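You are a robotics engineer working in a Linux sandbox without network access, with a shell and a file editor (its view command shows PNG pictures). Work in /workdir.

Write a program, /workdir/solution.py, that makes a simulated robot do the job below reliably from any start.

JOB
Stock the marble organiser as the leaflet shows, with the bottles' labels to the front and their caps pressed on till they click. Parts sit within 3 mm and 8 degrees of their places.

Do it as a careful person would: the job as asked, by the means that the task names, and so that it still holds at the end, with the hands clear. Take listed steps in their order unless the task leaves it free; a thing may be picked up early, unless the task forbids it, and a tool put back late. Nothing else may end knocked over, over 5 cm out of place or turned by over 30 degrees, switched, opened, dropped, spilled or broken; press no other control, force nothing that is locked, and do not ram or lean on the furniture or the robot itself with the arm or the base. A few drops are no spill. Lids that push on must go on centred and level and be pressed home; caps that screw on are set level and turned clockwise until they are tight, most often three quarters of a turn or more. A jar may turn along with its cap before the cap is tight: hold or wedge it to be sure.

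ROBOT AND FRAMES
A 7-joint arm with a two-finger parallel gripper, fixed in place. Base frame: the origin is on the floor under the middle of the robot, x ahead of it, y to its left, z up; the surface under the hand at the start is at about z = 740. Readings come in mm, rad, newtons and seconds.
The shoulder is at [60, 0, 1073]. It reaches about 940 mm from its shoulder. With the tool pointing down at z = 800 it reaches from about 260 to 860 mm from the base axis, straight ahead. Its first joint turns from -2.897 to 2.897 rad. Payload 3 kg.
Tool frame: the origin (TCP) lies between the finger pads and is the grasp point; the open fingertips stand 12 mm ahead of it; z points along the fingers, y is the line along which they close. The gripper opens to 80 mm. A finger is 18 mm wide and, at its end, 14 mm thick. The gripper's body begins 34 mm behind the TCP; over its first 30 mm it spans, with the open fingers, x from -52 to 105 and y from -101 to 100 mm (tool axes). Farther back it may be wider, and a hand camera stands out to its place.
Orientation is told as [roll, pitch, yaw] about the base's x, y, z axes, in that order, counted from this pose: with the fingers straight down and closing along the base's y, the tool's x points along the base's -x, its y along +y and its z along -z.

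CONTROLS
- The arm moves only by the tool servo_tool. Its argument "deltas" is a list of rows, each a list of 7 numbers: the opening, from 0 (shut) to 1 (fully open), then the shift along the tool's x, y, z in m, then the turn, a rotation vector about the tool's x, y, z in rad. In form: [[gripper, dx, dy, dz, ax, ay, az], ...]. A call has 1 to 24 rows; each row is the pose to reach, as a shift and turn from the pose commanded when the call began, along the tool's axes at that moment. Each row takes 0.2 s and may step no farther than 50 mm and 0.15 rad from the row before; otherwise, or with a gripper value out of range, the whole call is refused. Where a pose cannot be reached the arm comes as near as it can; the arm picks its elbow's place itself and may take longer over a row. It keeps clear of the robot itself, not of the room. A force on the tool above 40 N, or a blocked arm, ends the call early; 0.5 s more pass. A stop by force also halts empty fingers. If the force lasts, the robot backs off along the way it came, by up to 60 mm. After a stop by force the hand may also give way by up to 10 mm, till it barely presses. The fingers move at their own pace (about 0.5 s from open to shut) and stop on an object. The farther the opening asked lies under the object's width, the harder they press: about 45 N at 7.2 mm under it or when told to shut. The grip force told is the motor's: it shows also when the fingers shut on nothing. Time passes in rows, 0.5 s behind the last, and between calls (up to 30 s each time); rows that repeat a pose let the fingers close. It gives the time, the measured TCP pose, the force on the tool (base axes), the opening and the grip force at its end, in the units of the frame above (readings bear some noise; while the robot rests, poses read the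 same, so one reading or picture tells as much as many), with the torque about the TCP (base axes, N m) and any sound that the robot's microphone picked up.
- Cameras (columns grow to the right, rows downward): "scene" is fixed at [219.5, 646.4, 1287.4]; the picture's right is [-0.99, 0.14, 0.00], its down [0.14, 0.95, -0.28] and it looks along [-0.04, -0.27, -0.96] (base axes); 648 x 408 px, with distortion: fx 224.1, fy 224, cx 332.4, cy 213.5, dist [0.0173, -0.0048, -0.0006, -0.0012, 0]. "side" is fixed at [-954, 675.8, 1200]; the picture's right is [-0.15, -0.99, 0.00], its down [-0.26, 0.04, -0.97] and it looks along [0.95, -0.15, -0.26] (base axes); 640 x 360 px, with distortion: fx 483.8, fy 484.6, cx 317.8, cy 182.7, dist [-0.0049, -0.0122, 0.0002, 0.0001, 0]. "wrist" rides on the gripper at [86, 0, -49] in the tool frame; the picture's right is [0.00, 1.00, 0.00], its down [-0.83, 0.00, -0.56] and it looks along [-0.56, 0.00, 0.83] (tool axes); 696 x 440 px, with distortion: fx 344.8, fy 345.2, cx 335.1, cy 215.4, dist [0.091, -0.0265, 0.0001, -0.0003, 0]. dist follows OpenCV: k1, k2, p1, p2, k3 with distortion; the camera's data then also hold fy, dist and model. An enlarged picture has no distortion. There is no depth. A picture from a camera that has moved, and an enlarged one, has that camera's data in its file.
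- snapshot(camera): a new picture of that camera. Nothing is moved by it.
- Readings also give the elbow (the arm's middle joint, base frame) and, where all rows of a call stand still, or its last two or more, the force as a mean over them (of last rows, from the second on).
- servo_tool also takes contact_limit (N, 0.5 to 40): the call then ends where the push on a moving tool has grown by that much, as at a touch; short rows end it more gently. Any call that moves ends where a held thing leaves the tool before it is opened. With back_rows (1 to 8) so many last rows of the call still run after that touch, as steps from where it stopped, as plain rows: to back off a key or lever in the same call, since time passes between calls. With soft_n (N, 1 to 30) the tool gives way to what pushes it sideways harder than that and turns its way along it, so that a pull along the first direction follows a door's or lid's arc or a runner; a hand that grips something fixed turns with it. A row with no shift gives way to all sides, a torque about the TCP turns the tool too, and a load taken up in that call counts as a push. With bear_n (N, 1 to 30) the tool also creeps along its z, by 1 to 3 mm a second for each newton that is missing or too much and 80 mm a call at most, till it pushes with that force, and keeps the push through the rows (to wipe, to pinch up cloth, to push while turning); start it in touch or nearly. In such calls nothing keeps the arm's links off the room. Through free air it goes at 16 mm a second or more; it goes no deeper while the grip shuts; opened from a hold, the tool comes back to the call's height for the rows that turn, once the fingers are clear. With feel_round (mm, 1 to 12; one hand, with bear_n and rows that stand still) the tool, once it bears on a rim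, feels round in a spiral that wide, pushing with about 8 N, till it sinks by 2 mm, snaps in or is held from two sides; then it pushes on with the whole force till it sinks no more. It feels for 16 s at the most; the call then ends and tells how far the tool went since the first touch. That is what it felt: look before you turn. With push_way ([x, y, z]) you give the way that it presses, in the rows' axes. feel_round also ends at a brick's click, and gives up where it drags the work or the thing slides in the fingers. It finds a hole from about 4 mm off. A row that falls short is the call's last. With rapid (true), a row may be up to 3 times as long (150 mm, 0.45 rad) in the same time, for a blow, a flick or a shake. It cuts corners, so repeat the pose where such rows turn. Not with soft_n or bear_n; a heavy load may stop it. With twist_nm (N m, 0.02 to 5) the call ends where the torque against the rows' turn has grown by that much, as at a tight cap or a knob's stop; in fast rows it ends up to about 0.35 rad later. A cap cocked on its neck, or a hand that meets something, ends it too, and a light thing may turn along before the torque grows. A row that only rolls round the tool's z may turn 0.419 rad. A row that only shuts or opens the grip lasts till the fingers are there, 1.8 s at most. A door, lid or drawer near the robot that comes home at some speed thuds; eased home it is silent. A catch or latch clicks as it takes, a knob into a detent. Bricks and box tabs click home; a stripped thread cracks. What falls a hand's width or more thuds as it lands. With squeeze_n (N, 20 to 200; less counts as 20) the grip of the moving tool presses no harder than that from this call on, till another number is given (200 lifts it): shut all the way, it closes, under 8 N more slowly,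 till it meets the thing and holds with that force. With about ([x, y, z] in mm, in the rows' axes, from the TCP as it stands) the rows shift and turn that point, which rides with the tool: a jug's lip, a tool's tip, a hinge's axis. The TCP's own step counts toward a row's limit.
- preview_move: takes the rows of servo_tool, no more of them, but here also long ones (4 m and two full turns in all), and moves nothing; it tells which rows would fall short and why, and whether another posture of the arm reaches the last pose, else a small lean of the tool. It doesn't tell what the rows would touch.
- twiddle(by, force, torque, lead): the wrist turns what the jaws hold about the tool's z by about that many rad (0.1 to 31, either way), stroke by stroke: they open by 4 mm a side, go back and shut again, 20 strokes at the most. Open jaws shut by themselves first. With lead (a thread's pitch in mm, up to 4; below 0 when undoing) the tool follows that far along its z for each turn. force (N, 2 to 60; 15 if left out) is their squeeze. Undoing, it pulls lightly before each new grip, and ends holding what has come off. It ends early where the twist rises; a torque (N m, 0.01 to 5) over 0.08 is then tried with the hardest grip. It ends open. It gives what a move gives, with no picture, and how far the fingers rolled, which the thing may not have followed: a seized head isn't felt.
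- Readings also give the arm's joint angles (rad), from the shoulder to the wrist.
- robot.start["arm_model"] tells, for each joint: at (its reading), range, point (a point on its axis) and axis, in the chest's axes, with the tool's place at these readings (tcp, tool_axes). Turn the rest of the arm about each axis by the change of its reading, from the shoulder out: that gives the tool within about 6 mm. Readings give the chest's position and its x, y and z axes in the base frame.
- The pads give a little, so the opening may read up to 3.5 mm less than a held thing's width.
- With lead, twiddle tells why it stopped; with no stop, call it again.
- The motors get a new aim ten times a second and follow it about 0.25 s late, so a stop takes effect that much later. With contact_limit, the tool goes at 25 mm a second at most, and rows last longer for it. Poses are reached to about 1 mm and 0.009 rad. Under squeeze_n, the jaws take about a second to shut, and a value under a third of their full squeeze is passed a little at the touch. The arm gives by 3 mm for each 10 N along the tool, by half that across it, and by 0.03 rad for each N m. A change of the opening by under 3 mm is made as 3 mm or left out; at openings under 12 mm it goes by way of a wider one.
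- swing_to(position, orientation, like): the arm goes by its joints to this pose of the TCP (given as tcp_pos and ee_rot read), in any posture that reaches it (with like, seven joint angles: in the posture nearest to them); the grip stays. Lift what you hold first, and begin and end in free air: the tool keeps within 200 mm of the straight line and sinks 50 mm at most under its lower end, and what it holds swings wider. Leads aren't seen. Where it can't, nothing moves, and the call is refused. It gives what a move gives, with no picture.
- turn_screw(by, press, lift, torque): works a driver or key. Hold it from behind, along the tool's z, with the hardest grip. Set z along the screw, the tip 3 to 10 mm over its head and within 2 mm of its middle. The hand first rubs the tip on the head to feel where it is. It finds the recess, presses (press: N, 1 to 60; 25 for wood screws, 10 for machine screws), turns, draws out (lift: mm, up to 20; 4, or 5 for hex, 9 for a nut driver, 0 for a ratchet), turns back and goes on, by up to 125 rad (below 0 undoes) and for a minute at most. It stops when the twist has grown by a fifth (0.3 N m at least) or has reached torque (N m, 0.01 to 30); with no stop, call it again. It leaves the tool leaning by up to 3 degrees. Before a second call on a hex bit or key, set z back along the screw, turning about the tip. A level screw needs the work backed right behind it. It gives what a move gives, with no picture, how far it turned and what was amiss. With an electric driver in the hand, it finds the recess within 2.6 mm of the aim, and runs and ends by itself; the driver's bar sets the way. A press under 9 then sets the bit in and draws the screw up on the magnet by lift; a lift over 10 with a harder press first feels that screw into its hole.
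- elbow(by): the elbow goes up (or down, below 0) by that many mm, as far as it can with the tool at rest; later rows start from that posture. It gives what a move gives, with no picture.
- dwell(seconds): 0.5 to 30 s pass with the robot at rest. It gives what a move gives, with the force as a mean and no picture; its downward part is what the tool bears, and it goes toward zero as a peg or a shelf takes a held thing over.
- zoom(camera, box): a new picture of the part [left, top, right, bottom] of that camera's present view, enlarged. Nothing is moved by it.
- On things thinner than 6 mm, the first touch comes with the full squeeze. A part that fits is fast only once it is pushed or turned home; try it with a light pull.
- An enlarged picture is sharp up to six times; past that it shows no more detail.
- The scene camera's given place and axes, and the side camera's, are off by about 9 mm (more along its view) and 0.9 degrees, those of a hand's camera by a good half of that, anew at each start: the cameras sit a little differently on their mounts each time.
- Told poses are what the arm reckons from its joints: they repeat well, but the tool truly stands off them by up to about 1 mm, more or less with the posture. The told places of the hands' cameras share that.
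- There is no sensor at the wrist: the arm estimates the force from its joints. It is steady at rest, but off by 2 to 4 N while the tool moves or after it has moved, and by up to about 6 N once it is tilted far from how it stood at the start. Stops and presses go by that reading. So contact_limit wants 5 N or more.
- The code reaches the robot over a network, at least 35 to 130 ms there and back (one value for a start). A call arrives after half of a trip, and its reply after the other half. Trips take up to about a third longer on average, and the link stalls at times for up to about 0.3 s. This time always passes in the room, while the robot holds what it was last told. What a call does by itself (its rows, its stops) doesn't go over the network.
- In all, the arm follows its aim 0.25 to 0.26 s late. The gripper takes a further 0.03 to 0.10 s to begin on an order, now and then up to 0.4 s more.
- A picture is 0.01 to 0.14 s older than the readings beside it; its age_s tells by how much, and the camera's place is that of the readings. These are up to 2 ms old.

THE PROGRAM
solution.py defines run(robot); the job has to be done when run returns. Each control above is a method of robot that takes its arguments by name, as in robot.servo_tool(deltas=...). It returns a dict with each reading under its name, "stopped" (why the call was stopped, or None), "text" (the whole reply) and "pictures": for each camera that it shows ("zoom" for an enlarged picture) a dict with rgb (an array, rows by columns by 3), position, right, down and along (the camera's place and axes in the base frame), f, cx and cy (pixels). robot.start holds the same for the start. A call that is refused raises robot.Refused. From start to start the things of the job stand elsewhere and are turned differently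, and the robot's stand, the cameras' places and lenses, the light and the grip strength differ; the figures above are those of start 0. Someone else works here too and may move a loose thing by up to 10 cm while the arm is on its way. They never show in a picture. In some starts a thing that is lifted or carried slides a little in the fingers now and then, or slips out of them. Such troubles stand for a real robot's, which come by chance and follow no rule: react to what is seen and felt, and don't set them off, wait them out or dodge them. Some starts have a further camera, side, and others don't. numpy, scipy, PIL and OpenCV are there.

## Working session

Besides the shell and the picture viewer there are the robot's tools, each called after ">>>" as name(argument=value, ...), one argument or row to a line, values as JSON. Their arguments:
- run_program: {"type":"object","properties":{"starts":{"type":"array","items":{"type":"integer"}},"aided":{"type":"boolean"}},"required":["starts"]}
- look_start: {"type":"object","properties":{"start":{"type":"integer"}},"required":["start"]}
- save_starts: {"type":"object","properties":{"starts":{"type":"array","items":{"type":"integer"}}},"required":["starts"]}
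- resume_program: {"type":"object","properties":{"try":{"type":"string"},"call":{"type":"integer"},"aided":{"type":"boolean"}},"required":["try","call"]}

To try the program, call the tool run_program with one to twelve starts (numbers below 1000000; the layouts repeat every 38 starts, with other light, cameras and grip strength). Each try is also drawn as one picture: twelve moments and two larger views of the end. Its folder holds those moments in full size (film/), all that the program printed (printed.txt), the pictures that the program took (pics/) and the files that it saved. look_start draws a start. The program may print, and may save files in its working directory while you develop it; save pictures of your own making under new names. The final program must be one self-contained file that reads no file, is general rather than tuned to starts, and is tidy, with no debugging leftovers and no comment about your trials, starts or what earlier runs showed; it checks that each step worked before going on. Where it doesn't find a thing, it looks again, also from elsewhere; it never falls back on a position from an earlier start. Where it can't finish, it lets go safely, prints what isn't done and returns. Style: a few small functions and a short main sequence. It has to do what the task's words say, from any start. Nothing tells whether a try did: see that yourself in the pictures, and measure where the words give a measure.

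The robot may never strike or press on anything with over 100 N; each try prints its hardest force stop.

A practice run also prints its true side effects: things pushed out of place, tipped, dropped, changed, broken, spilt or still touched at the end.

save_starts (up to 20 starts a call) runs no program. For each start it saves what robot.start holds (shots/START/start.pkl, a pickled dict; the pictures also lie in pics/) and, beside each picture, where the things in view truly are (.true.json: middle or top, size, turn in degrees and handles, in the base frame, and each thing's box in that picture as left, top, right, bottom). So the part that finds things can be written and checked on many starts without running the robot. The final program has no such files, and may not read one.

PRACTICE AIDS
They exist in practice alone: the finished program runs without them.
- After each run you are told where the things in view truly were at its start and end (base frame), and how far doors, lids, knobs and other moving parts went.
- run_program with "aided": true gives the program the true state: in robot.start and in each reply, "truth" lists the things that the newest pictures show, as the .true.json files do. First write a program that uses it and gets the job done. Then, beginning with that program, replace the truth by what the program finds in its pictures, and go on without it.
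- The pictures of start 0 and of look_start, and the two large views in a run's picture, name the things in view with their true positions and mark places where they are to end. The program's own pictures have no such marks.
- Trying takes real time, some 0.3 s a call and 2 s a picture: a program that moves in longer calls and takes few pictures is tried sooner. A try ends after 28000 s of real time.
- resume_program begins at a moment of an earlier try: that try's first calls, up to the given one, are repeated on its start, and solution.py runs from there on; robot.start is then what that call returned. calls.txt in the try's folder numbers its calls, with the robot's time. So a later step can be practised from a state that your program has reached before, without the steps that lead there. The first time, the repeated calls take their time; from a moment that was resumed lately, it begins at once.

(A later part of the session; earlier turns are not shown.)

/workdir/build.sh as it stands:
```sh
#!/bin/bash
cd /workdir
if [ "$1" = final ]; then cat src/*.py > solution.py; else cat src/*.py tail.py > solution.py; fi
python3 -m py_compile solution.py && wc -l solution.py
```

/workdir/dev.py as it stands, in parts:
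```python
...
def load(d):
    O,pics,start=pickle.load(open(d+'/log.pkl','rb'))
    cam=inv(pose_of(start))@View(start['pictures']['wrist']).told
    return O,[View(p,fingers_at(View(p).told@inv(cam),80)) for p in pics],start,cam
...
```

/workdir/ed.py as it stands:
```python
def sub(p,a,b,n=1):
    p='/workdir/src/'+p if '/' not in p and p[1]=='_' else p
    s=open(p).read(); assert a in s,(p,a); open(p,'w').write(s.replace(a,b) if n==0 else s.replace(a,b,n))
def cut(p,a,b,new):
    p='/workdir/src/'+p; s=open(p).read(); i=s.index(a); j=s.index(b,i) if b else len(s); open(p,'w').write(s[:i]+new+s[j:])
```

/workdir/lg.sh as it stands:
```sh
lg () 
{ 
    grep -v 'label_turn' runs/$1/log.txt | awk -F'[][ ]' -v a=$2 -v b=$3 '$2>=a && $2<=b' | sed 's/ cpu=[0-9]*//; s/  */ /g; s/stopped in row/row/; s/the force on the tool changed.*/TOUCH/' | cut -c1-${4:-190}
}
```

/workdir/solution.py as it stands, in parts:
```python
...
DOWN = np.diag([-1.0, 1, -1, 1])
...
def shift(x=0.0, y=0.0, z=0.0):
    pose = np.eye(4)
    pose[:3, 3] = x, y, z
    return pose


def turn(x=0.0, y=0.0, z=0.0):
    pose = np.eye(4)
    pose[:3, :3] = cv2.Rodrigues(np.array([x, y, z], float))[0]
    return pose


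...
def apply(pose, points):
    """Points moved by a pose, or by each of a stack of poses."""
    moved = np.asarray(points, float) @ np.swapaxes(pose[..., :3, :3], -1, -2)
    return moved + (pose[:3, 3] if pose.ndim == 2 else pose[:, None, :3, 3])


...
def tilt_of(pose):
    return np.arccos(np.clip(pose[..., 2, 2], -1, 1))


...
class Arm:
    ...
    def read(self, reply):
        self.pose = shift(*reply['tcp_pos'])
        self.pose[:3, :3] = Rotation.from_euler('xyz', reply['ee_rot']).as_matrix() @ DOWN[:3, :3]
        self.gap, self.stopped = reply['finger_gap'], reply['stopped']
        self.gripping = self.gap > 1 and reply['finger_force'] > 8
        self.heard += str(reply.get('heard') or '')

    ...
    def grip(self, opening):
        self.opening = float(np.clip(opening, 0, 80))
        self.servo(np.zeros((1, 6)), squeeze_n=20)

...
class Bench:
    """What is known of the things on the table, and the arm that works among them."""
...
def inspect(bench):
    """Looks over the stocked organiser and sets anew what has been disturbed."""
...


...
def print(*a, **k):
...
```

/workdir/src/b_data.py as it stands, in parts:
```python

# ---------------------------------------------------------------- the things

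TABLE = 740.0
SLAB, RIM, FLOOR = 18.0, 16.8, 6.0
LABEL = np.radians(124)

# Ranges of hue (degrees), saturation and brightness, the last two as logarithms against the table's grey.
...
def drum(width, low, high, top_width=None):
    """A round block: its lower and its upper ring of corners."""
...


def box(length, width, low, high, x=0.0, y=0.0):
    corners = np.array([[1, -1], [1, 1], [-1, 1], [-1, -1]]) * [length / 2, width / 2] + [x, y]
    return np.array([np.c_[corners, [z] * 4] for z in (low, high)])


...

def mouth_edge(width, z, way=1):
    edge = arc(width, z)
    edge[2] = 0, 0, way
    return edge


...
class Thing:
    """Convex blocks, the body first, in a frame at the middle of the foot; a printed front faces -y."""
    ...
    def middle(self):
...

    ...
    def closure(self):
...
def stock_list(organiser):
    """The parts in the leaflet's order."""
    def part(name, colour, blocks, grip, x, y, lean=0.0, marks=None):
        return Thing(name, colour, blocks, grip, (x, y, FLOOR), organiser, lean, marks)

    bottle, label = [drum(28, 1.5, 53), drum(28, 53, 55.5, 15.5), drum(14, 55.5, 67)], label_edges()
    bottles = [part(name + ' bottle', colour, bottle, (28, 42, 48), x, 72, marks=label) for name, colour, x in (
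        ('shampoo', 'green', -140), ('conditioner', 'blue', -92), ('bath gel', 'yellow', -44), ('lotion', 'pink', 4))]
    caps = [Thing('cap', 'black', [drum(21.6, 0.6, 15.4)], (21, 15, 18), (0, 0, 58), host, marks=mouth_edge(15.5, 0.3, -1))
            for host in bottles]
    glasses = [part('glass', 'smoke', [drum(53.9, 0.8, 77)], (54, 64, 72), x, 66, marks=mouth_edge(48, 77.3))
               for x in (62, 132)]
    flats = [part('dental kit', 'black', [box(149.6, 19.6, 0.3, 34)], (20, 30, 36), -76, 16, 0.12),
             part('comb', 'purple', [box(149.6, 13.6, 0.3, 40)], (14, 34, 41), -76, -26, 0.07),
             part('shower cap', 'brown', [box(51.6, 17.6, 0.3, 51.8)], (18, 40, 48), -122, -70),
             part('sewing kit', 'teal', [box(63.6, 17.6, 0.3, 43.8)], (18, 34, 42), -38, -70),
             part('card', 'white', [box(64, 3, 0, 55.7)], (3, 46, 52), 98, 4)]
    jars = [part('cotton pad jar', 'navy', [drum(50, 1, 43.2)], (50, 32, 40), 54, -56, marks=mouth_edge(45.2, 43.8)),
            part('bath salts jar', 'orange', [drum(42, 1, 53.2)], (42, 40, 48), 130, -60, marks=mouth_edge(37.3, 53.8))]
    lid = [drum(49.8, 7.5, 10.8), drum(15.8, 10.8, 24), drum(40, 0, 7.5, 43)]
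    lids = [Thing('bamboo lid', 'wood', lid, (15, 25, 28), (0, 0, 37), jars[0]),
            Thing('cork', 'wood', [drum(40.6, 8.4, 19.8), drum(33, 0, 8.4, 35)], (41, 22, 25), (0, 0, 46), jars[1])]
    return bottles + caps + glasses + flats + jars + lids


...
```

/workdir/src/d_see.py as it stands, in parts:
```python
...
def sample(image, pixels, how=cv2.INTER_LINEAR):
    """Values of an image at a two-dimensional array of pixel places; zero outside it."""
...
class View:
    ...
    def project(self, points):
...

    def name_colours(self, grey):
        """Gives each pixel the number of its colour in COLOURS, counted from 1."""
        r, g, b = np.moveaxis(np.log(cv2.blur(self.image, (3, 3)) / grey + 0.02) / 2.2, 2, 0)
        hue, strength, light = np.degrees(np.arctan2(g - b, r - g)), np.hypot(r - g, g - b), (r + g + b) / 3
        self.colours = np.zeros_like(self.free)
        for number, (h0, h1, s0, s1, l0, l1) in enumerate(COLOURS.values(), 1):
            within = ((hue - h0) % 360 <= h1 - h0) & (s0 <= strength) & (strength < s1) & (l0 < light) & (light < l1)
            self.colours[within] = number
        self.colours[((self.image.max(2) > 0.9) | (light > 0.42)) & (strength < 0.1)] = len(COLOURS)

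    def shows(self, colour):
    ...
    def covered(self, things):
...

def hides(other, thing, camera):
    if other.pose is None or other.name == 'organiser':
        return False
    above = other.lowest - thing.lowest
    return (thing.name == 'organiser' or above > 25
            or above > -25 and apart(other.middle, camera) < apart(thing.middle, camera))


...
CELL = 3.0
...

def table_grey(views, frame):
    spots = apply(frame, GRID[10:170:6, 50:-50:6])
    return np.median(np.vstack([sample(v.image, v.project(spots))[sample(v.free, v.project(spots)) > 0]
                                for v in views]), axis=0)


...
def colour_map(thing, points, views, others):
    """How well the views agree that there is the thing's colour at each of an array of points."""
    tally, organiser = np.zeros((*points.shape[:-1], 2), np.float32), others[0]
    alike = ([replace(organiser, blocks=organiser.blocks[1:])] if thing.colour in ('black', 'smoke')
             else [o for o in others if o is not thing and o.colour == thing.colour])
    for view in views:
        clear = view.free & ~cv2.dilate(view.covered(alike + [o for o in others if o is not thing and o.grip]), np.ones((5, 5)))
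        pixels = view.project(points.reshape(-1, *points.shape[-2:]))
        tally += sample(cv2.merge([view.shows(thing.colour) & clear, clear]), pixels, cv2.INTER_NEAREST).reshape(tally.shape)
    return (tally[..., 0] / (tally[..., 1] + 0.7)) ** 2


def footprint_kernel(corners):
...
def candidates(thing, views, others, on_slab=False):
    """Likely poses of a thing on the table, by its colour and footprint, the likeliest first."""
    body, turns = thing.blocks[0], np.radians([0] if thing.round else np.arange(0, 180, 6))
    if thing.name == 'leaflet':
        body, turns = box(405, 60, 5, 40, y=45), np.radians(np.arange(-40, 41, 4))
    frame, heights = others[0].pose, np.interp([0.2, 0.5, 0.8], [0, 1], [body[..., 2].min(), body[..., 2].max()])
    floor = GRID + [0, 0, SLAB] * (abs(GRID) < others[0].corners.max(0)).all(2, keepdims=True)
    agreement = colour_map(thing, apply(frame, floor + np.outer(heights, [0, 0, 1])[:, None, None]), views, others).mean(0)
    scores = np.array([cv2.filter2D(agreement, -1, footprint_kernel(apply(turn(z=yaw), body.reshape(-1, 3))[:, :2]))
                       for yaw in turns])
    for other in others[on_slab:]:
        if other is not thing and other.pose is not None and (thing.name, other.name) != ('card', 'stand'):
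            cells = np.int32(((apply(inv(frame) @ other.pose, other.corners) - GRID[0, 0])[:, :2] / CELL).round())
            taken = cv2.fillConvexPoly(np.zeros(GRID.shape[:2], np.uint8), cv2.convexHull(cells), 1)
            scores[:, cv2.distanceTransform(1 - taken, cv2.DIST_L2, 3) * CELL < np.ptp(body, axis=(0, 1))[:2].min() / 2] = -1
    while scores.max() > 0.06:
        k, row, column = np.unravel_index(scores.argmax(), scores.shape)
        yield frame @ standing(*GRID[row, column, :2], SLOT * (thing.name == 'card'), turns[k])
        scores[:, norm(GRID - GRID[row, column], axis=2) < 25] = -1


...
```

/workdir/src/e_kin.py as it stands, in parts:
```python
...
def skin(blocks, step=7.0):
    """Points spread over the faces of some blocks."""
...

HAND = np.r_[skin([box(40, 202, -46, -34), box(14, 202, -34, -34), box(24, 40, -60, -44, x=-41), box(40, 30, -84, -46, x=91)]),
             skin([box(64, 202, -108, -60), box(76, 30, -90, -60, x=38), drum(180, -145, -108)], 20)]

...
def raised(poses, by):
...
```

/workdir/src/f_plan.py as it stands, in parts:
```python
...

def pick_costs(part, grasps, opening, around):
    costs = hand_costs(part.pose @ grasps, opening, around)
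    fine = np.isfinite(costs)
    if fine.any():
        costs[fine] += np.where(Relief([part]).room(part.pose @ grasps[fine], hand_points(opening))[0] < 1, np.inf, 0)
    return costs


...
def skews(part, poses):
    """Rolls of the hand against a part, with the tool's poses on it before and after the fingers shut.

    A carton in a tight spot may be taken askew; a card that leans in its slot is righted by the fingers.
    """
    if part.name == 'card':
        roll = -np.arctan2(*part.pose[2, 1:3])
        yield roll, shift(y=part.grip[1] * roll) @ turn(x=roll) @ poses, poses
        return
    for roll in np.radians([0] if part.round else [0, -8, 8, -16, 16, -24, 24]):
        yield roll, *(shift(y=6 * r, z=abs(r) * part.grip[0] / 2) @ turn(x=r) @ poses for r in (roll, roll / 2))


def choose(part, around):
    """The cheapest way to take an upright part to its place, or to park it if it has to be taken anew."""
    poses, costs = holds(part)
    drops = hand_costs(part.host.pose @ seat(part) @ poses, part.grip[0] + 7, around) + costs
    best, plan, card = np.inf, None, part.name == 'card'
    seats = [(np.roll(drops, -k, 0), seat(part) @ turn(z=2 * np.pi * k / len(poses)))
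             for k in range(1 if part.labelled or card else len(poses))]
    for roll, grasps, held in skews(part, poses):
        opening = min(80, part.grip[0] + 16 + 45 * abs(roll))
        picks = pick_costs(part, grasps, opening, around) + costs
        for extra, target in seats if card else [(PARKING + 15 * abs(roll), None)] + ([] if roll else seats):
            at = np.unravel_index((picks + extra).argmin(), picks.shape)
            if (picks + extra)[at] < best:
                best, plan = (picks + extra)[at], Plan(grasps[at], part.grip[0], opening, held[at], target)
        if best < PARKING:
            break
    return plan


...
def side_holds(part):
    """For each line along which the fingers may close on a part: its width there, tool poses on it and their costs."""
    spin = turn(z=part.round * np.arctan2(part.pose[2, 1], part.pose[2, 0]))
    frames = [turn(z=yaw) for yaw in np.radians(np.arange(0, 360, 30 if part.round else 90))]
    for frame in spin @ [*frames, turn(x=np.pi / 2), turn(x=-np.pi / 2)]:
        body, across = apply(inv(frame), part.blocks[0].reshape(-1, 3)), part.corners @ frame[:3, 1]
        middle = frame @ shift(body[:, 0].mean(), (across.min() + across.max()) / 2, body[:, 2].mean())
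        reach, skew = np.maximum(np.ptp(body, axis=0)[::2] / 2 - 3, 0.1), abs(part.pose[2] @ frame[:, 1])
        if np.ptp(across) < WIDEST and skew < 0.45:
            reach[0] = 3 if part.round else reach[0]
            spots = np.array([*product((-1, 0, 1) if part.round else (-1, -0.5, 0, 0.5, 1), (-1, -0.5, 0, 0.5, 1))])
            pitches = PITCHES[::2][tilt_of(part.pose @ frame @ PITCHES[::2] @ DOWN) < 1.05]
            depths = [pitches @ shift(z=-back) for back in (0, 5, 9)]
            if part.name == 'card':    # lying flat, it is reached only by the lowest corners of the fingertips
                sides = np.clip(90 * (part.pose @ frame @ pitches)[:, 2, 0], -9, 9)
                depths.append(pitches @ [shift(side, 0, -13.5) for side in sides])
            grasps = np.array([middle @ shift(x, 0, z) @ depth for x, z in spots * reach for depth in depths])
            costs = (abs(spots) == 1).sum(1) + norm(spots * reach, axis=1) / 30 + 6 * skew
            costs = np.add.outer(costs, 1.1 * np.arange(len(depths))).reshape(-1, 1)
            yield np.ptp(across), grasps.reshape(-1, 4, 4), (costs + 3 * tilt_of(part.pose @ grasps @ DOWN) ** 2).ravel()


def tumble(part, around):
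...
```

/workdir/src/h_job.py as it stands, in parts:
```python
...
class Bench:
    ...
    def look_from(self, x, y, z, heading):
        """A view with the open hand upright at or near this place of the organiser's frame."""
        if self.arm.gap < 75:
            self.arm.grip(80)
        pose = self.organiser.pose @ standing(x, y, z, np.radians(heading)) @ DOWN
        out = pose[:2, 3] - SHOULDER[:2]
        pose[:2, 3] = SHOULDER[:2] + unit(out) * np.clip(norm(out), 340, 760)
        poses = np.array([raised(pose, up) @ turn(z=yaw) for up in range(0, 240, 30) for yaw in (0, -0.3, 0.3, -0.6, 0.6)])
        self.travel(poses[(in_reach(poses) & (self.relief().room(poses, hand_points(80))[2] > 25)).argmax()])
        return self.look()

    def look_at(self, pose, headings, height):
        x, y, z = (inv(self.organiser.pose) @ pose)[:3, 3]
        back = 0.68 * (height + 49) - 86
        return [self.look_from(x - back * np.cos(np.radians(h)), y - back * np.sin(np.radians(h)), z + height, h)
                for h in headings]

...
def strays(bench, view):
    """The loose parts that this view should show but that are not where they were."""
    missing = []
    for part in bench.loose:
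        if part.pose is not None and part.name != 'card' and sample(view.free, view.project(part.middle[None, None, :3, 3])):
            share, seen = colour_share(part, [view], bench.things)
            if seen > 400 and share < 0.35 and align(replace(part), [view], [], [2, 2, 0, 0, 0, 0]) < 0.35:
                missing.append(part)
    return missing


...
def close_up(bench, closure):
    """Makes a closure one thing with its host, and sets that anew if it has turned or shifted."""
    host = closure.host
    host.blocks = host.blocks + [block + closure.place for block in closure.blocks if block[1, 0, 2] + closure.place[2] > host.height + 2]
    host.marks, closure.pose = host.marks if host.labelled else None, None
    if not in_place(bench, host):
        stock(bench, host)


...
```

```bash
cd /workdir && python3 - <<'EOF'
from ed import *
sub('b_data.py', '\n\n# ---------------------------------------------------------------- the things', '\n# ---------------------------------------------------------------- the things')
sub('b_data.py', """    caps = [Thing('cap', 'black', [drum(21.6, 0.6, 15.4)], (21, 15, 18), (0, 0, 58), host, marks=mouth_edge(15.5, 0.3, -1))
            for host in bottles]""",
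"""    caps = [Thing('cap', 'black', [drum(21.6, 0.6, 15.4)], (21, 15, 18), (0, 0, 58), host,
                  marks=mouth_edge(15.5, 0.3, -1)) for host in bottles]""")
sub('b_data.py', """def box(length, width, low, high, x=0.0, y=0.0):
""", """def box(length, width, low, high, x=0.0, y=0.0):
    \"\"\"A square block, given in the same way.\"\"\"
""")
sub('b_data.py', """def mouth_edge(width, z, way=1):
""", """def mouth_edge(width, z, way=1):
    \"\"\"The inner edge of a mouth that opens upward, or downward if way is -1.\"\"\"
""")
sub('b_data.py', """SLAB, RIM, FLOOR = 18.0, 16.8, 6.0
LABEL = np.radians(124)
""", """SLAB, RIM, FLOOR = 18.0, 16.8, 6.0    # heights of the organiser's top, its recesses' edges and their floors
LABEL = np.radians(124)               # how far a label reaches round its bottle
""")
sub('d_see.py', """             else [o for o in others if o is not thing and o.colour == thing.colour])
    for view in views:
        clear = view.free & ~cv2.dilate(view.covered(alike + [o for o in others if o is not thing and o.grip]), np.ones((5, 5)))
        pixels = view.project(points.reshape(-1, *points.shape[-2:]))
        tally += sample(cv2.merge([view.shows(thing.colour) & clear, clear]), pixels, cv2.INTER_NEAREST).reshape(tally.shape)
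""", """             else [o for o in others if o is not thing and o.colour == thing.colour])
    known = alike + [o for o in others if o is not thing and o.grip]
    for view in views:
        clear = view.free & ~cv2.dilate(view.covered(known), np.ones((5, 5)))
        votes = cv2.merge([view.shows(thing.colour) & clear, clear])
        pixels = view.project(points.reshape(-1, *points.shape[-2:]))
        tally += sample(votes, pixels, cv2.INTER_NEAREST).reshape(tally.shape)
""")
sub('d_see.py', """    agreement = colour_map(thing, apply(frame, floor + np.outer(heights, [0, 0, 1])[:, None, None]), views, others).mean(0)
""", """    layers = apply(frame, floor + np.outer(heights, [0, 0, 1])[:, None, None])
    agreement = colour_map(thing, layers, views, others).mean(0)
""")
sub('d_see.py', """            scores[:, cv2.distanceTransform(1 - taken, cv2.DIST_L2, 3) * CELL < np.ptp(body, axis=(0, 1))[:2].min() / 2] = -1
""", """            room = cv2.distanceTransform(1 - taken, cv2.DIST_L2, 3) * CELL
            scores[:, room < np.ptp(body, axis=(0, 1))[:2].min() / 2] = -1
""")
sub('d_see.py', """def table_grey(views, frame):
""", """def table_grey(views, frame):
    \"\"\"The table's colour in these views, against which all other colours are named.\"\"\"
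""")
sub('d_see.py', """def hides(other, thing, camera):
""", """def hides(other, thing, camera):
    \"\"\"Tells whether the other is the one in front, where two things overlap in a picture.\"\"\"
""")
sub('e_kin.py', """HAND = np.r_[skin([box(40, 202, -46, -34), box(14, 202, -34, -34), box(24, 40, -60, -44, x=-41), box(40, 30, -84, -46, x=91)]),
             skin(""", """HAND = np.r_[skin([box(40, 202, -46, -34), box(14, 202, -34, -34)]),
             skin([box(24, 40, -60, -44, x=-41), box(40, 30, -84, -46, x=91)]),
             skin(""")
sub('f_plan.py', """            costs = np.add.outer(costs, 1.1 * np.arange(len(depths))).reshape(-1, 1)
            yield np.ptp(across), grasps.reshape(-1, 4, 4), (costs + 3 * tilt_of(part.pose @ grasps @ DOWN) ** 2).ravel()
""", """            costs = np.add.outer(costs, 1.1 * np.arange(len(depths))).reshape(-1, 1)
            costs = costs + 3 * tilt_of(part.pose @ grasps @ DOWN) ** 2
            yield np.ptp(across), grasps.reshape(-1, 4, 4), costs.ravel()
""")
sub('f_plan.py', """    \"\"\"Rolls of the hand against a part, with the tool's poses on it before and after the fingers shut.
""", """    \"\"\"Rolls of the hand against a part, the opening each needs, and the tool's poses before and after it shuts.
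""")
sub('f_plan.py', """        yield roll, shift(y=part.grip[1] * roll) @ turn(x=roll) @ poses, poses
        return
    for roll in np.radians([0] if part.round else [0, -8, 8, -16, 16, -24, 24]):
        yield roll, *(shift(y=6 * r, z=abs(r) * part.grip[0] / 2) @ turn(x=r) @ poses for r in (roll, roll / 2))
""", """        yield roll, part.grip[0] + 16 + 2 * part.height * abs(roll), turn(x=roll) @ poses, poses
        return
    for roll in np.radians([0] if part.round else [0, -8, 8, -16, 16, -24, 24]):
        tools = (shift(y=6 * r, z=abs(r) * part.grip[0] / 2) @ turn(x=r) @ poses for r in (roll, roll / 2))
        yield roll, part.grip[0] + 16 + 45 * abs(roll), *tools
""")
sub('f_plan.py', """    for roll, grasps, held in skews(part, poses):
        opening = min(80, part.grip[0] + 16 + 45 * abs(roll))
""", """    for roll, opening, grasps, held in skews(part, poses):
""")
sub('f_plan.py', """def pick_costs(part, grasps, opening, around):
""", """def pick_costs(part, grasps, opening, around):
    \"\"\"What it costs to reach each grasp with the open hand clear of the part and of its neighbours.\"\"\"
""")
sub('h_job.py', """        poses = np.array([raised(pose, up) @ turn(z=yaw) for up in range(0, 240, 30) for yaw in (0, -0.3, 0.3, -0.6, 0.6)])
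""", """        poses = np.array([raised(pose, up) @ turn(z=yaw)
                          for up in range(0, 240, 30) for yaw in (0, -0.3, 0.3, -0.6, 0.6)])
""")
sub('h_job.py', """    def look_at(self, pose, headings, height):
""", """    def look_at(self, pose, headings, height):
        \"\"\"A view of a place from each of some headings, with the tool this high above it.\"\"\"
""")
sub('h_job.py', """        if part.pose is not None and part.name != 'card' and sample(view.free, view.project(part.middle[None, None, :3, 3])):
            share, seen""", """        if part.pose is not None and part.name != 'card' and view.has_middle_of(part):
            share, seen""")
sub('d_see.py', """    def name_colours(self, grey):
""", """    def has_middle_of(self, thing):
        return sample(self.free, self.project(thing.middle[None, None, :3, 3])).any()

    def name_colours(self, grey):
""")
sub('h_job.py', """    host.blocks = host.blocks + [block + closure.place for block in closure.blocks if block[1, 0, 2] + closure.place[2] > host.height + 2]
""", """    blocks = [block + closure.place for block in closure.blocks]
    host.blocks = host.blocks + [block for block in blocks if block[1, 0, 2] > host.height + 2]
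""")
EOF
./build.sh final; awk 'length>120{print FILENAME": "FNR": "length}' src/*.py; sed -n 8,22p solution.py
python3 - <<'EOF'
import ast,re
s=open('/workdir/solution.py').read(); t=ast.parse(s)
names=[]
for n in t.body:
    if isinstance(n,(ast.FunctionDef,ast.ClassDef)):
        names.append(n.name)
        if isinstance(n,ast.ClassDef): names+= [m.name for m in n.body if isinstance(m,ast.FunctionDef)]
    elif isinstance(n,(ast.Import,ast.ImportFrom)): names+=[a.asname or a.name for a in n.names]
    elif isinstance(n,ast.Assign):
        for x in ast.walk(n.targets[0]):
            if isinstance(x,ast.Name): names.append(x.id)
print([n for n in names if len(re.findall(r'\b'+n+r'\b',s))<2])
print(sorted([(n.end_lineno-n.lineno+1,n.name) for n in ast.walk(t) if isinstance(n,ast.FunctionDef)])[-8:])
EOF
```

```text
1472 solution.py
from itertools import chain, islice, product

import cv2
import numpy as np
from scipy.ndimage import gaussian_filter1d, maximum_filter1d, uniform_filter1d
from scipy.spatial import ConvexHull
from scipy.spatial.transform import Rotation


# ---------------------------------------------------------------- the things

TABLE = 740.0
SLAB, RIM, FLOOR = 18.0, 16.8, 6.0    # heights of the organiser's top, its recesses' edges and their floors
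LABEL = np.radians(124)               # how far a label reaches round its bottle

['run']
[(19, 'sink'), (21, 'candidates'), (21, 'side_holds'), (21, 'take'), (22, 'rests'), (23, 'stock_list'), (27, 'fill_space'), (32, 'align')]
```

```bash
cd /workdir && python3 - <<'EOF'
import pickle,glob,numpy as np,json
for f in sorted(glob.glob('shots/*/start.pkl'),key=lambda f:int(f.split('/')[1]))[:60:3]:
    s=pickle.load(open(f,'rb'))
    k=[x for x in s if 'chest' in x]
    t=json.load(open(glob.glob(f.replace('start.pkl','pics/*scene*.true.json'))[0])) if glob.glob(f.replace('start.pkl','pics/*scene*.true.json')) else None
    th=(t['things'] if isinstance(t,dict) else t) if t else []
    print(f.split('/')[1], s['tcp_pos'], s[k[0]] if k else None, [ (x['name'][:9],x.get('centre',x.get('top'))) for x in th if 'organ' in x['name']])
EOF
```

```text
0 [485.4, 75.0, 983.7] [-0.1, -0.0, 1072.9] []
3 [430.9, 327.5, 1030.7] [-0.2, -0.1, 1073.0] []
6 [519.5, 130.1, 992.1] [0.2, 0.0, 1073.0] []
9 [452.0, -215.0, 991.6] [0.0, 0.1, 1073.1] []
12 [-1.6, 423.7, 1058.7] [-0.0, -0.1, 1073.1] []
15 [427.4, 261.8, 1075.6] [0.1, 0.0, 1073.1] []
18 [372.6, 310.9, 1051.8] [0.1, -0.0, 1073.0] []
21 [160.3, 384.7, 1061.5] [0.1, -0.0, 1073.1] []
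24 [394.6, 282.8, 1075.8] [-0.2, -0.1, 1073.1] []
27 [368.5, 288.9, 1072.0] [0.0, -0.1, 1072.8] []
30 [472.0, 269.2, 1046.7] [0.1, -0.1, 1073.0] []
33 [145.4, 433.5, 1060.2] [-0.1, -0.2, 1073.0] []
36 [411.6, 122.2, 982.4] [0.0, -0.1, 1073.0] []
```

```bash
cd /workdir && ./build.sh
```

```text
1576 solution.py
```

>>> run_program(
  starts=[46,48],
)

```text
start 46: the program ran to its end; ended at 813 s after 491 calls; force stops 0; side effects: none; picture: runs/028_start46/film.png
truly, at the start (base frame, mm): small shampoo bottle middle [264.0, 686.0, 774.0], turned 2.0 degrees; small conditioner bottle middle [239.0, 581.0, 774.0], turned -113.0 degrees; small bath gel bottle middle [206.0, 626.0, 774.0], turned -60.0 degrees; small lotion bottle middle [322.0, 656.0, 774.0], turned 15.0 degrees; dental kit carton middle [424.0, 664.0, 757.0], turned -40.0 degrees; comb carton middle [282.0, 846.0, 760.0], turned -121.0 degrees; shower cap carton middle [414.0, 263.0, 766.0], turned 55.0 degrees; sewing kit carton middle [775.0, 311.0, 762.0], turned -93.0 degrees; smoked glass middle [582.0, 531.0, 779.0], turned -38.0 degrees; smoked glass middle [636.0, 319.0, 779.0], turned -166.0 degrees; cotton pad jar middle [581.0, 198.0, 762.0], turned 159.0 degrees; bamboo lid middle [617.0, 109.0, 752.0], turned 109.0 degrees; bath salts jar middle [914.0, 241.0, 767.0], turned 6.0 degrees; cork stopper middle [686.0, 429.0, 750.0], turned 103.0 degrees; welcome card middle [739.0, 138.0, 772.0], turned 45.0 degrees; black bottle cap middle [151.0, 714.0, 748.0], turned -15.0 degrees
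truly, at the end (base frame, mm): small shampoo bottle middle [397.0, 596.0, 780.0], turned -44.0 degrees; small conditioner bottle middle [431.0, 562.0, 780.0], turned -46.0 degrees; small bath gel bottle middle [465.0, 528.0, 780.0], turned -44.0 degrees; small lotion bottle middle [499.0, 494.0, 780.0], turned -45.0 degrees; dental kit carton middle [404.0, 511.0, 763.0], turned -45.0 degrees; comb carton middle [373.0, 481.0, 766.0], turned -45.0 degrees; shower cap carton middle [310.0, 482.0, 772.0], turned 135.0 degrees; sewing kit carton middle [369.0, 422.0, 768.0], turned -45.0 degrees; smoked glass middle [536.0, 449.0, 785.0], turned 7.0 degrees; smoked glass middle [586.0, 400.0, 785.0], turned 150.0 degrees; cotton pad jar middle [444.0, 368.0, 768.0], turned 174.0 degrees; bamboo lid middle [443.0, 368.0, 795.0], turned 141.0 degrees; bath salts jar middle [495.0, 311.0, 773.0], turned 81.0 degrees; cork stopper middle [495.0, 311.0, 802.0], turned 88.0 degrees; welcome card middle [518.0, 378.0, 774.0], turned -45.0 degrees; black bottle cap middle [431.0, 562.0, 812.0], turned -16.0 degrees
The organiser is stocked.
calls 491 sim 812.8 cpu 69

start 48: the program ran to its end; ended at 875 s after 514 calls; force stops 0; side effects: none; picture: runs/028_start48/film.png
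truly, at the start (base frame, mm): small shampoo bottle middle [416.0, 236.0, 774.0], turned -59.0 degrees; small conditioner bottle middle [434.0, 121.0, 774.0], turned -112.0 degrees; small bath gel bottle middle [459.0, 316.0, 774.0], turned -133.0 degrees; small lotion bottle middle [472.0, 202.0, 774.0], turned -46.0 degrees; dental kit carton middle [538.0, 264.0, 757.0], turned -88.0 degrees; comb carton middle [637.0, 121.0, 760.0], turned -84.0 degrees; shower cap carton middle [540.0, -592.0, 766.0], turned -110.0 degrees; sewing kit carton middle [379.0, -582.0, 762.0], turned -104.0 degrees; smoked glass middle [639.0, -233.0, 779.0], turned 12.0 degrees; smoked glass middle [780.0, -296.0, 779.0], turned -16.0 degrees; cotton pad jar middle [688.0, -392.0, 762.0], turned 93.0 degrees; bamboo lid middle [540.0, -352.0, 752.0], turned 125.0 degrees; bath salts jar middle [418.0, -389.0, 767.0], turned 103.0 degrees; cork stopper middle [326.0, -490.0, 750.0], turned -150.0 degrees; welcome card middle [470.0, -525.0, 772.0], turned 0.0 degrees; black bottle cap middle [393.0, 339.0, 748.0], turned -79.0 degrees
truly, at the end (base frame, mm): small shampoo bottle middle [552.0, 40.0, 780.0], turned -90.0 degrees; small conditioner bottle middle [552.0, -8.0, 780.0], turned -90.0 degrees; small bath gel bottle middle [553.0, -56.0, 780.0], turned -90.0 degrees; small lotion bottle middle [553.0, -104.0, 780.0], turned -91.0 degrees; dental kit carton middle [497.0, -24.0, 763.0], turned 90.0 degrees; comb carton middle [454.0, -23.0, 766.0], turned 90.0 degrees; shower cap carton middle [410.0, 22.0, 772.0], turned 90.0 degrees; sewing kit carton middle [409.0, -63.0, 768.0], turned -90.0 degrees; smoked glass middle [546.0, -162.0, 785.0], turned -33.0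 degrees; smoked glass middle [547.0, -233.0, 785.0], turned -2.0 degrees; cotton pad jar middle [425.0, -154.0, 768.0], turned 94.0 degrees; bamboo lid middle [425.0, -153.0, 795.0], turned 140.0 degrees; bath salts jar middle [420.0, -231.0, 773.0], turned -168.0 degrees; cork stopper middle [420.0, -231.0, 802.0], turned -120.0 degrees; welcome card middle [484.0, -197.0, 774.0], turned -90.0 degrees; black bottle cap middle [553.0, -56.0, 812.0], turned -123.0 degrees
cap: the fingers closed to 0.3 mm
The organiser is stocked.
calls 514 sim 874.7 cpu 87
```

```bash
cd /workdir && head -40 drop3.py | cut -c1-200; sed -n '490,506p' runs/027_start46/calls.txt | cut -c1-120
```

```text
_set_in, _dropped = set_in, set()
def set_in(bench, part, plan):
    arm = bench.arm
    if part in _dropped: return _set_in(bench, part, plan)
    _dropped.add(part)
    rel = bench.relief(); spot_ = next(free_spots(55, bench.organiser.pose, rel, bench.organiser.pose))
    out = np.arctan2(spot_[1], spot_[0] - 60)
    at = min((standing(*spot_[:2], TABLE + 12, out + k * np.pi / 2 + int(bench.organiser.pose[0, 3]) % 3) @ turn(x=0.3) @ inv(bench.hold) for k in (1, -1)), key=lambda p: abs(flat_posture(p[None])[0][
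    bench.travel(at); arm.grip(80)
    raise Mishap('DROPPED on purpose')
_stock = stock
def stock(bench, part):
    if part.name == 'card': _stock(bench, part)
490 804.0 s swing_to
491 804.1 s snapshot
492 806.8 s swing_to
493 806.9 s snapshot
494 810.3 s swing_to
495 810.4 s snapshot
496 812.5 s swing_to
497 812.6 s snapshot
498 814.7 s swing_to
499 815.0 s snapshot
500 818.5 s swing_to
501 818.5 s snapshot
502 821.3 s swing_to
503 821.4 s snapshot
504 824.4 s servo_tool
505 828.3 s swing_to
506 829.1 s servo_tool
```

```bash
cd /workdir && cat > card_h.py <<'EOF'

_S = None
def _setup(bench):
    bench.arm.mount, bench.arm.bias, bench.grey = (np.array(_S[k]) for k in ('mount', 'bias', 'grey'))
    for t, p in zip(bench.things, _S['poses']):
        t.pose = None if p is None else np.array(p)
    bench.done = set(bench.parts)
    for c in bench.parts:
        if c.closure:
            h = c.host
            h.blocks = h.blocks + [b for b in [b + c.place for b in c.blocks] if b[1, 0, 2] > h.height + 2]
            h.marks = h.marks if h.labelled else None
def _run(robot):
    bench = Bench(robot); _setup(bench); inspect(bench)
    print([p.name for p in bench.parts if p not in bench.done])
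EOF
python3 - <<'EOF'
import pickle,numpy as np
r=pickle.load(open('/workdir/runs/027_start46/rec.pkl','rb'))
e=[x for x in r['rec'] if x['call']==495][0]
S=dict(mount=r['mount'].tolist(),bias=r['bias'].tolist(),grey=np.array(r['grey']).tolist(),poses=[None if p is None else p.tolist() for p in e['poses']])
open('/workdir/solution.py','a').write(open('/workdir/card_h.py').read().replace('_S = None','_S = '+repr(S)))
EOF
python3 -m py_compile solution.py
```

```text
(no output)
```

>>> resume_program(
  try="027_start46",
  call=493,
)

```text
start 46: the program ran to its end; ended at 863 s after 38 calls; force stops 0; side effects: none; picture: runs/029_start46/film.png
truly, at the start (base frame, mm): small shampoo bottle middle [264.0, 686.0, 774.0], turned 2.0 degrees; small conditioner bottle middle [239.0, 581.0, 774.0], turned -113.0 degrees; small bath gel bottle middle [206.0, 626.0, 774.0], turned -60.0 degrees; small lotion bottle middle [322.0, 656.0, 774.0], turned 15.0 degrees; dental kit carton middle [424.0, 664.0, 757.0], turned -40.0 degrees; comb carton middle [282.0, 846.0, 760.0], turned -121.0 degrees; shower cap carton middle [414.0, 263.0, 766.0], turned 55.0 degrees; sewing kit carton middle [775.0, 311.0, 762.0], turned -93.0 degrees; smoked glass middle [582.0, 531.0, 779.0], turned -38.0 degrees; smoked glass middle [636.0, 319.0, 779.0], turned -166.0 degrees; cotton pad jar middle [581.0, 198.0, 762.0], turned 159.0 degrees; bamboo lid middle [617.0, 109.0, 752.0], turned 109.0 degrees; bath salts jar middle [914.0, 241.0, 767.0], turned 6.0 degrees; cork stopper middle [686.0, 429.0, 750.0], turned 103.0 degrees; welcome card middle [739.0, 138.0, 772.0], turned 45.0 degrees; black bottle cap middle [151.0, 714.0, 748.0], turned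 -15.0 degrees
truly, at the end (base frame, mm): small shampoo bottle middle [398.0, 596.0, 780.0], turned -45.0 degrees; small conditioner bottle middle [431.0, 562.0, 780.0], turned -45.0 degrees; small bath gel bottle middle [466.0, 527.0, 780.0], turned -44.0 degrees; small lotion bottle middle [500.0, 494.0, 780.0], turned -45.0 degrees; dental kit carton middle [403.0, 511.0, 763.0], turned -45.0 degrees; comb carton middle [373.0, 481.0, 766.0], turned 135.0 degrees; shower cap carton middle [309.0, 482.0, 772.0], turned 135.0 degrees; sewing kit carton middle [369.0, 424.0, 768.0], turned -45.0 degrees; smoked glass middle [535.0, 448.0, 785.0], turned 7.0 degrees; smoked glass middle [585.0, 400.0, 785.0], turned 149.0 degrees; cotton pad jar middle [445.0, 368.0, 768.0], turned -170.0 degrees; bamboo lid middle [445.0, 367.0, 795.0], turned 141.0 degrees; bath salts jar middle [495.0, 311.0, 773.0], turned 80.0 degrees; cork stopper middle [496.0, 312.0, 802.0], turned 88.0 degrees; welcome card middle [516.0, 378.0, 774.0], turned -45.0 degrees; black bottle cap middle [431.0, 562.0, 812.0], turned -17.0 degrees
[]
calls 38 sim 862.5 cpu 5
```

```bash
cd /workdir && . ./lg.sh; lg 029_start46 6 38 200 | grep -v "snapshot\|resid\|SITS [^c]\|swing" | sed -n '/card/,$p' | grep -v "bottle\|glass\|kit\|comb\|shower"
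```

```text
[6 t=815] SITS card
[6 t=815] align#15 card n=3 s=0.39 d=[-0.4 -1.4 -0.9] rv[ 0.8 -1.4 -0.6] -> [516.2 378.2 745.1] rv[ 0.2 -1.6 -46. ]
[6 t=815] align#16 card n=3 s=0.64 d=[-0.3 -1.4 0.3] rv[-9.8 0.8 1.2] -> [515.9 377.9 745.9] rv[ -9.1 4.6 -44.1]
[6 t=815] sits -> False
[6 t=815] IN_PLACE card
[10 t=822] SITS card
[10 t=822] align#17 card n=2 s=0.31 d=[-1. -1.4 -0.3] rv[ 0.3 -1.3 -1.3] -> [515.8 378.6 745.7] rv[ -0.2 -1.4 -45.4]
[10 t=822] align#18 card n=2 s=0.84 d=[ 0.6 1.4 -0.9] rv[ 0.2 -0.7 -0.8] -> [517.2 378.4 744.7] rv[ -9.2 3.8 -44.9]
[10 t=822] sits -> False
[10 t=822] in_place -> False
[10 t=822] STOCK card
[10 t=822] choose -> staged=False grasp [ 0. -8.8 51.3] rpy[9.7 0. 0. ] open 38 target [98. 4. 6.] rv[0. 0. 0.]
[10 t=822] TAKE card
[11 t=824] servo 1 {'squeeze_n': 20} [514.2 356.9 883.7] [ 0.1 0. 79.8] F [ 0.6 -0.7 -0.4] gap 38.2 0.0 
[13 t=829] servo 1 [517.5 378.2 856.8] [ 0. 0.2 -44.9] F [-0.1 -2.1 -1.3] gap 38.2 0.1 
[14 t=829] align#19 card n=1 s=0.71 d=[-0.9 -0.9 -0. ] rv[ 0. -0. -0.3] -> [516.2 377.5 744.7] rv[ -9.2 3.9 -45.1]
[15 t=832] servo 13 {'contact_limit': 7} [516.8 377.4 796.4] [ 0. 0.2 -45. ] F [ 0. -2.1 0.3] gap 38.2 0.1 
[16 t=832] align#20 card n=2 s=0.72 d=[0.2 0.1 0. ] rv[-0. -0. 0.3] -> [516.4 377.6 744.7] rv[ -9.2 3.8 -44.8]
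[17 t=835] servo 1 {'squeeze_n': 20} [516.7 377.3 796.9] [ 0.5 0.1 -45.1] F [ 2.7 0.2 -1.5] gap 2.6 18.8 
[18 t=837] servo 6 [516. 376.9 856.6] [ 0.2 0.1 -45.2] F [ 0.6 -1.8 -3.4] gap 2.8 19.2 
[18 t=837] SET_IN card
[19 t=838] servo 1 [517.7 379.1 843.7] [ 0.3 0.1 -45.2] F [ 0.4 -0.8 -0.8] gap 2.8 19.0 
[20 t=838] align#21 organiser n=1 s=0.67 d=[-0.8 0.8 -0.1] rv[0. 0. 0.] -> [445.5 446.6 739.9] rv[ 0. 0. -45.1]
[20 t=838] SINK
[21 t=839] servo 2 [518. 379.9 827.8] [ 0.2 0.1 -45.2] F [ 1. -1.1 -2.3] gap 2.8 18.9 
[22 t=841] servo 4 {'contact_limit': 7} [516.9 379.6 813.6] [ 0.3 0.1 -45.2] F [-0.8 -1. 0.4] gap 2.8 18.8 
[23 t=843] servo 12 {'contact_limit': 6} [517.4 379.5 807.9] [ 0.2 0.2 -45.2] F [ 2.5 -1.6 -1.1] gap 2.8 18.9 STOP row 7: TOUCH
[23 t=843] sink -> 9.853883560342638
[24 t=844] servo 3 [517.5 379.2 823. ] [ 0.2 0.1 -45.2] F [-0.2 -1.4 -2.7] gap 2.8 18.8 
[25 t=845] servo 3 [517.2 379.3 842.3] [ 0.2 0.1 -45.2] F [ 1.5 -1.9 -3.1] gap 2.8 19.0 
[26 t=845] align#22 organiser n=1 s=0.65 d=[ 0.3 -0.3 -0.1] rv[ 0. 0. -0.4] -> [445.5 446.2 739.8] rv[ 0. 0. -45.5]
[26 t=845] SINK
[27 t=846] servo 2 [517.2 378.2 827.6] [ 0.3 0.1 -45.2] F [ 0.2 -0.4 -1.3] gap 2.8 19.2 
[28 t=848] servo 4 {'contact_limit': 7} [517.3 379. 812.3] [ 0.2 0.1 -45.2] F [-0.4 -1.3 -0.9] gap 2.8 19.0 
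[29 t=850] servo 12 {'contact_limit': 6} [517.9 379.1 807.4] [ 0.2 0.2 -45.2] F [-1.5 -1.5 0. ] gap 2.8 19.1 STOP row 7: TOUCH
[30 t=852] servo 3 {'bear_n': 8, 'feel_round': 4, 'push_way': [-0.0029999955000020243, -0.003999971333403366, 0.9999875000500413]} [517. 378.5 796.6] [ -0.1 0. -45.2] F [ 1.1 -0.2 -1.6] gap 2.8 19.5 S
[30 t=852] sink -> -1.3812012596214345
[31 t=854] servo 1 {'squeeze_n': 20} [517.1 378.6 796.5] [ -0.1 0. -45.2] F [ 1.2 -0.1 -2. ] gap 10.7 0.1 
[32 t=855] servo 6 [517. 378.1 856.8] [ -0.1 0. -45.2] F [ 1.7 -0.9 -2.5] gap 10.7 0.1 
[32 t=855] IN_PLACE card
[33 t=856] servo 1 {'squeeze_n': 20} [517.1 378.1 856.8] [ -0.1 0. -45.2] F [ 1.8 -1. -2.6] gap 79.8 0.0 
[34 t=858] servo 1 [517.9 378.3 860.1] [ -0.1 0. -45.2] F [-1. 0.3 -3.3] gap 79.8 0.1 
[38 t=862] SITS card
[38 t=862] align#23 card n=2 s=0.56 d=[-1. -1.3 0.5] rv[0.2 0.8 0.4] -> [515.8 378.7 746.5] rv[ 0.5 0.7 -44.8]
[38 t=862] sits -> True
[38 t=862] in_place -> True
[38 t=862] SITS cotton pad jar
[38 t=862] align#24 cotton pad jar n=3 s=0.81 d=[ 1.8 0. -0.2] rv[ 0.6 -0.3 0. ] -> [445.6 367.3 745.8] rv[ 0.6 -0.4 -14.9]
[38 t=862] sits -> True
[38 t=862] align#25 bath salts jar n=3 s=0.77 d=[ 0.7 -0.3 -0.2] rv[-0.3 0.1 -0. ] -> [495.5 311.1 745.8] rv[-0.4 0. 29.7]
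[38 t=862] sits -> True
[38 t=862] PRINT []
[38 t=862] PRINT calls 38 sim 862.5 cpu 5
```

```bash
cd /workdir && ./build.sh final && grep -n "open(\|pickle\|imwrite\|print(" solution.py
```

```text
1472 solution.py
1431:            print(f'{part.name}: {mishap}')
1468:        print(f'Giving up: {mishap}')
1472:    print('Not done: ' + ', '.join(left) if left else 'The organiser is stocked.')
```

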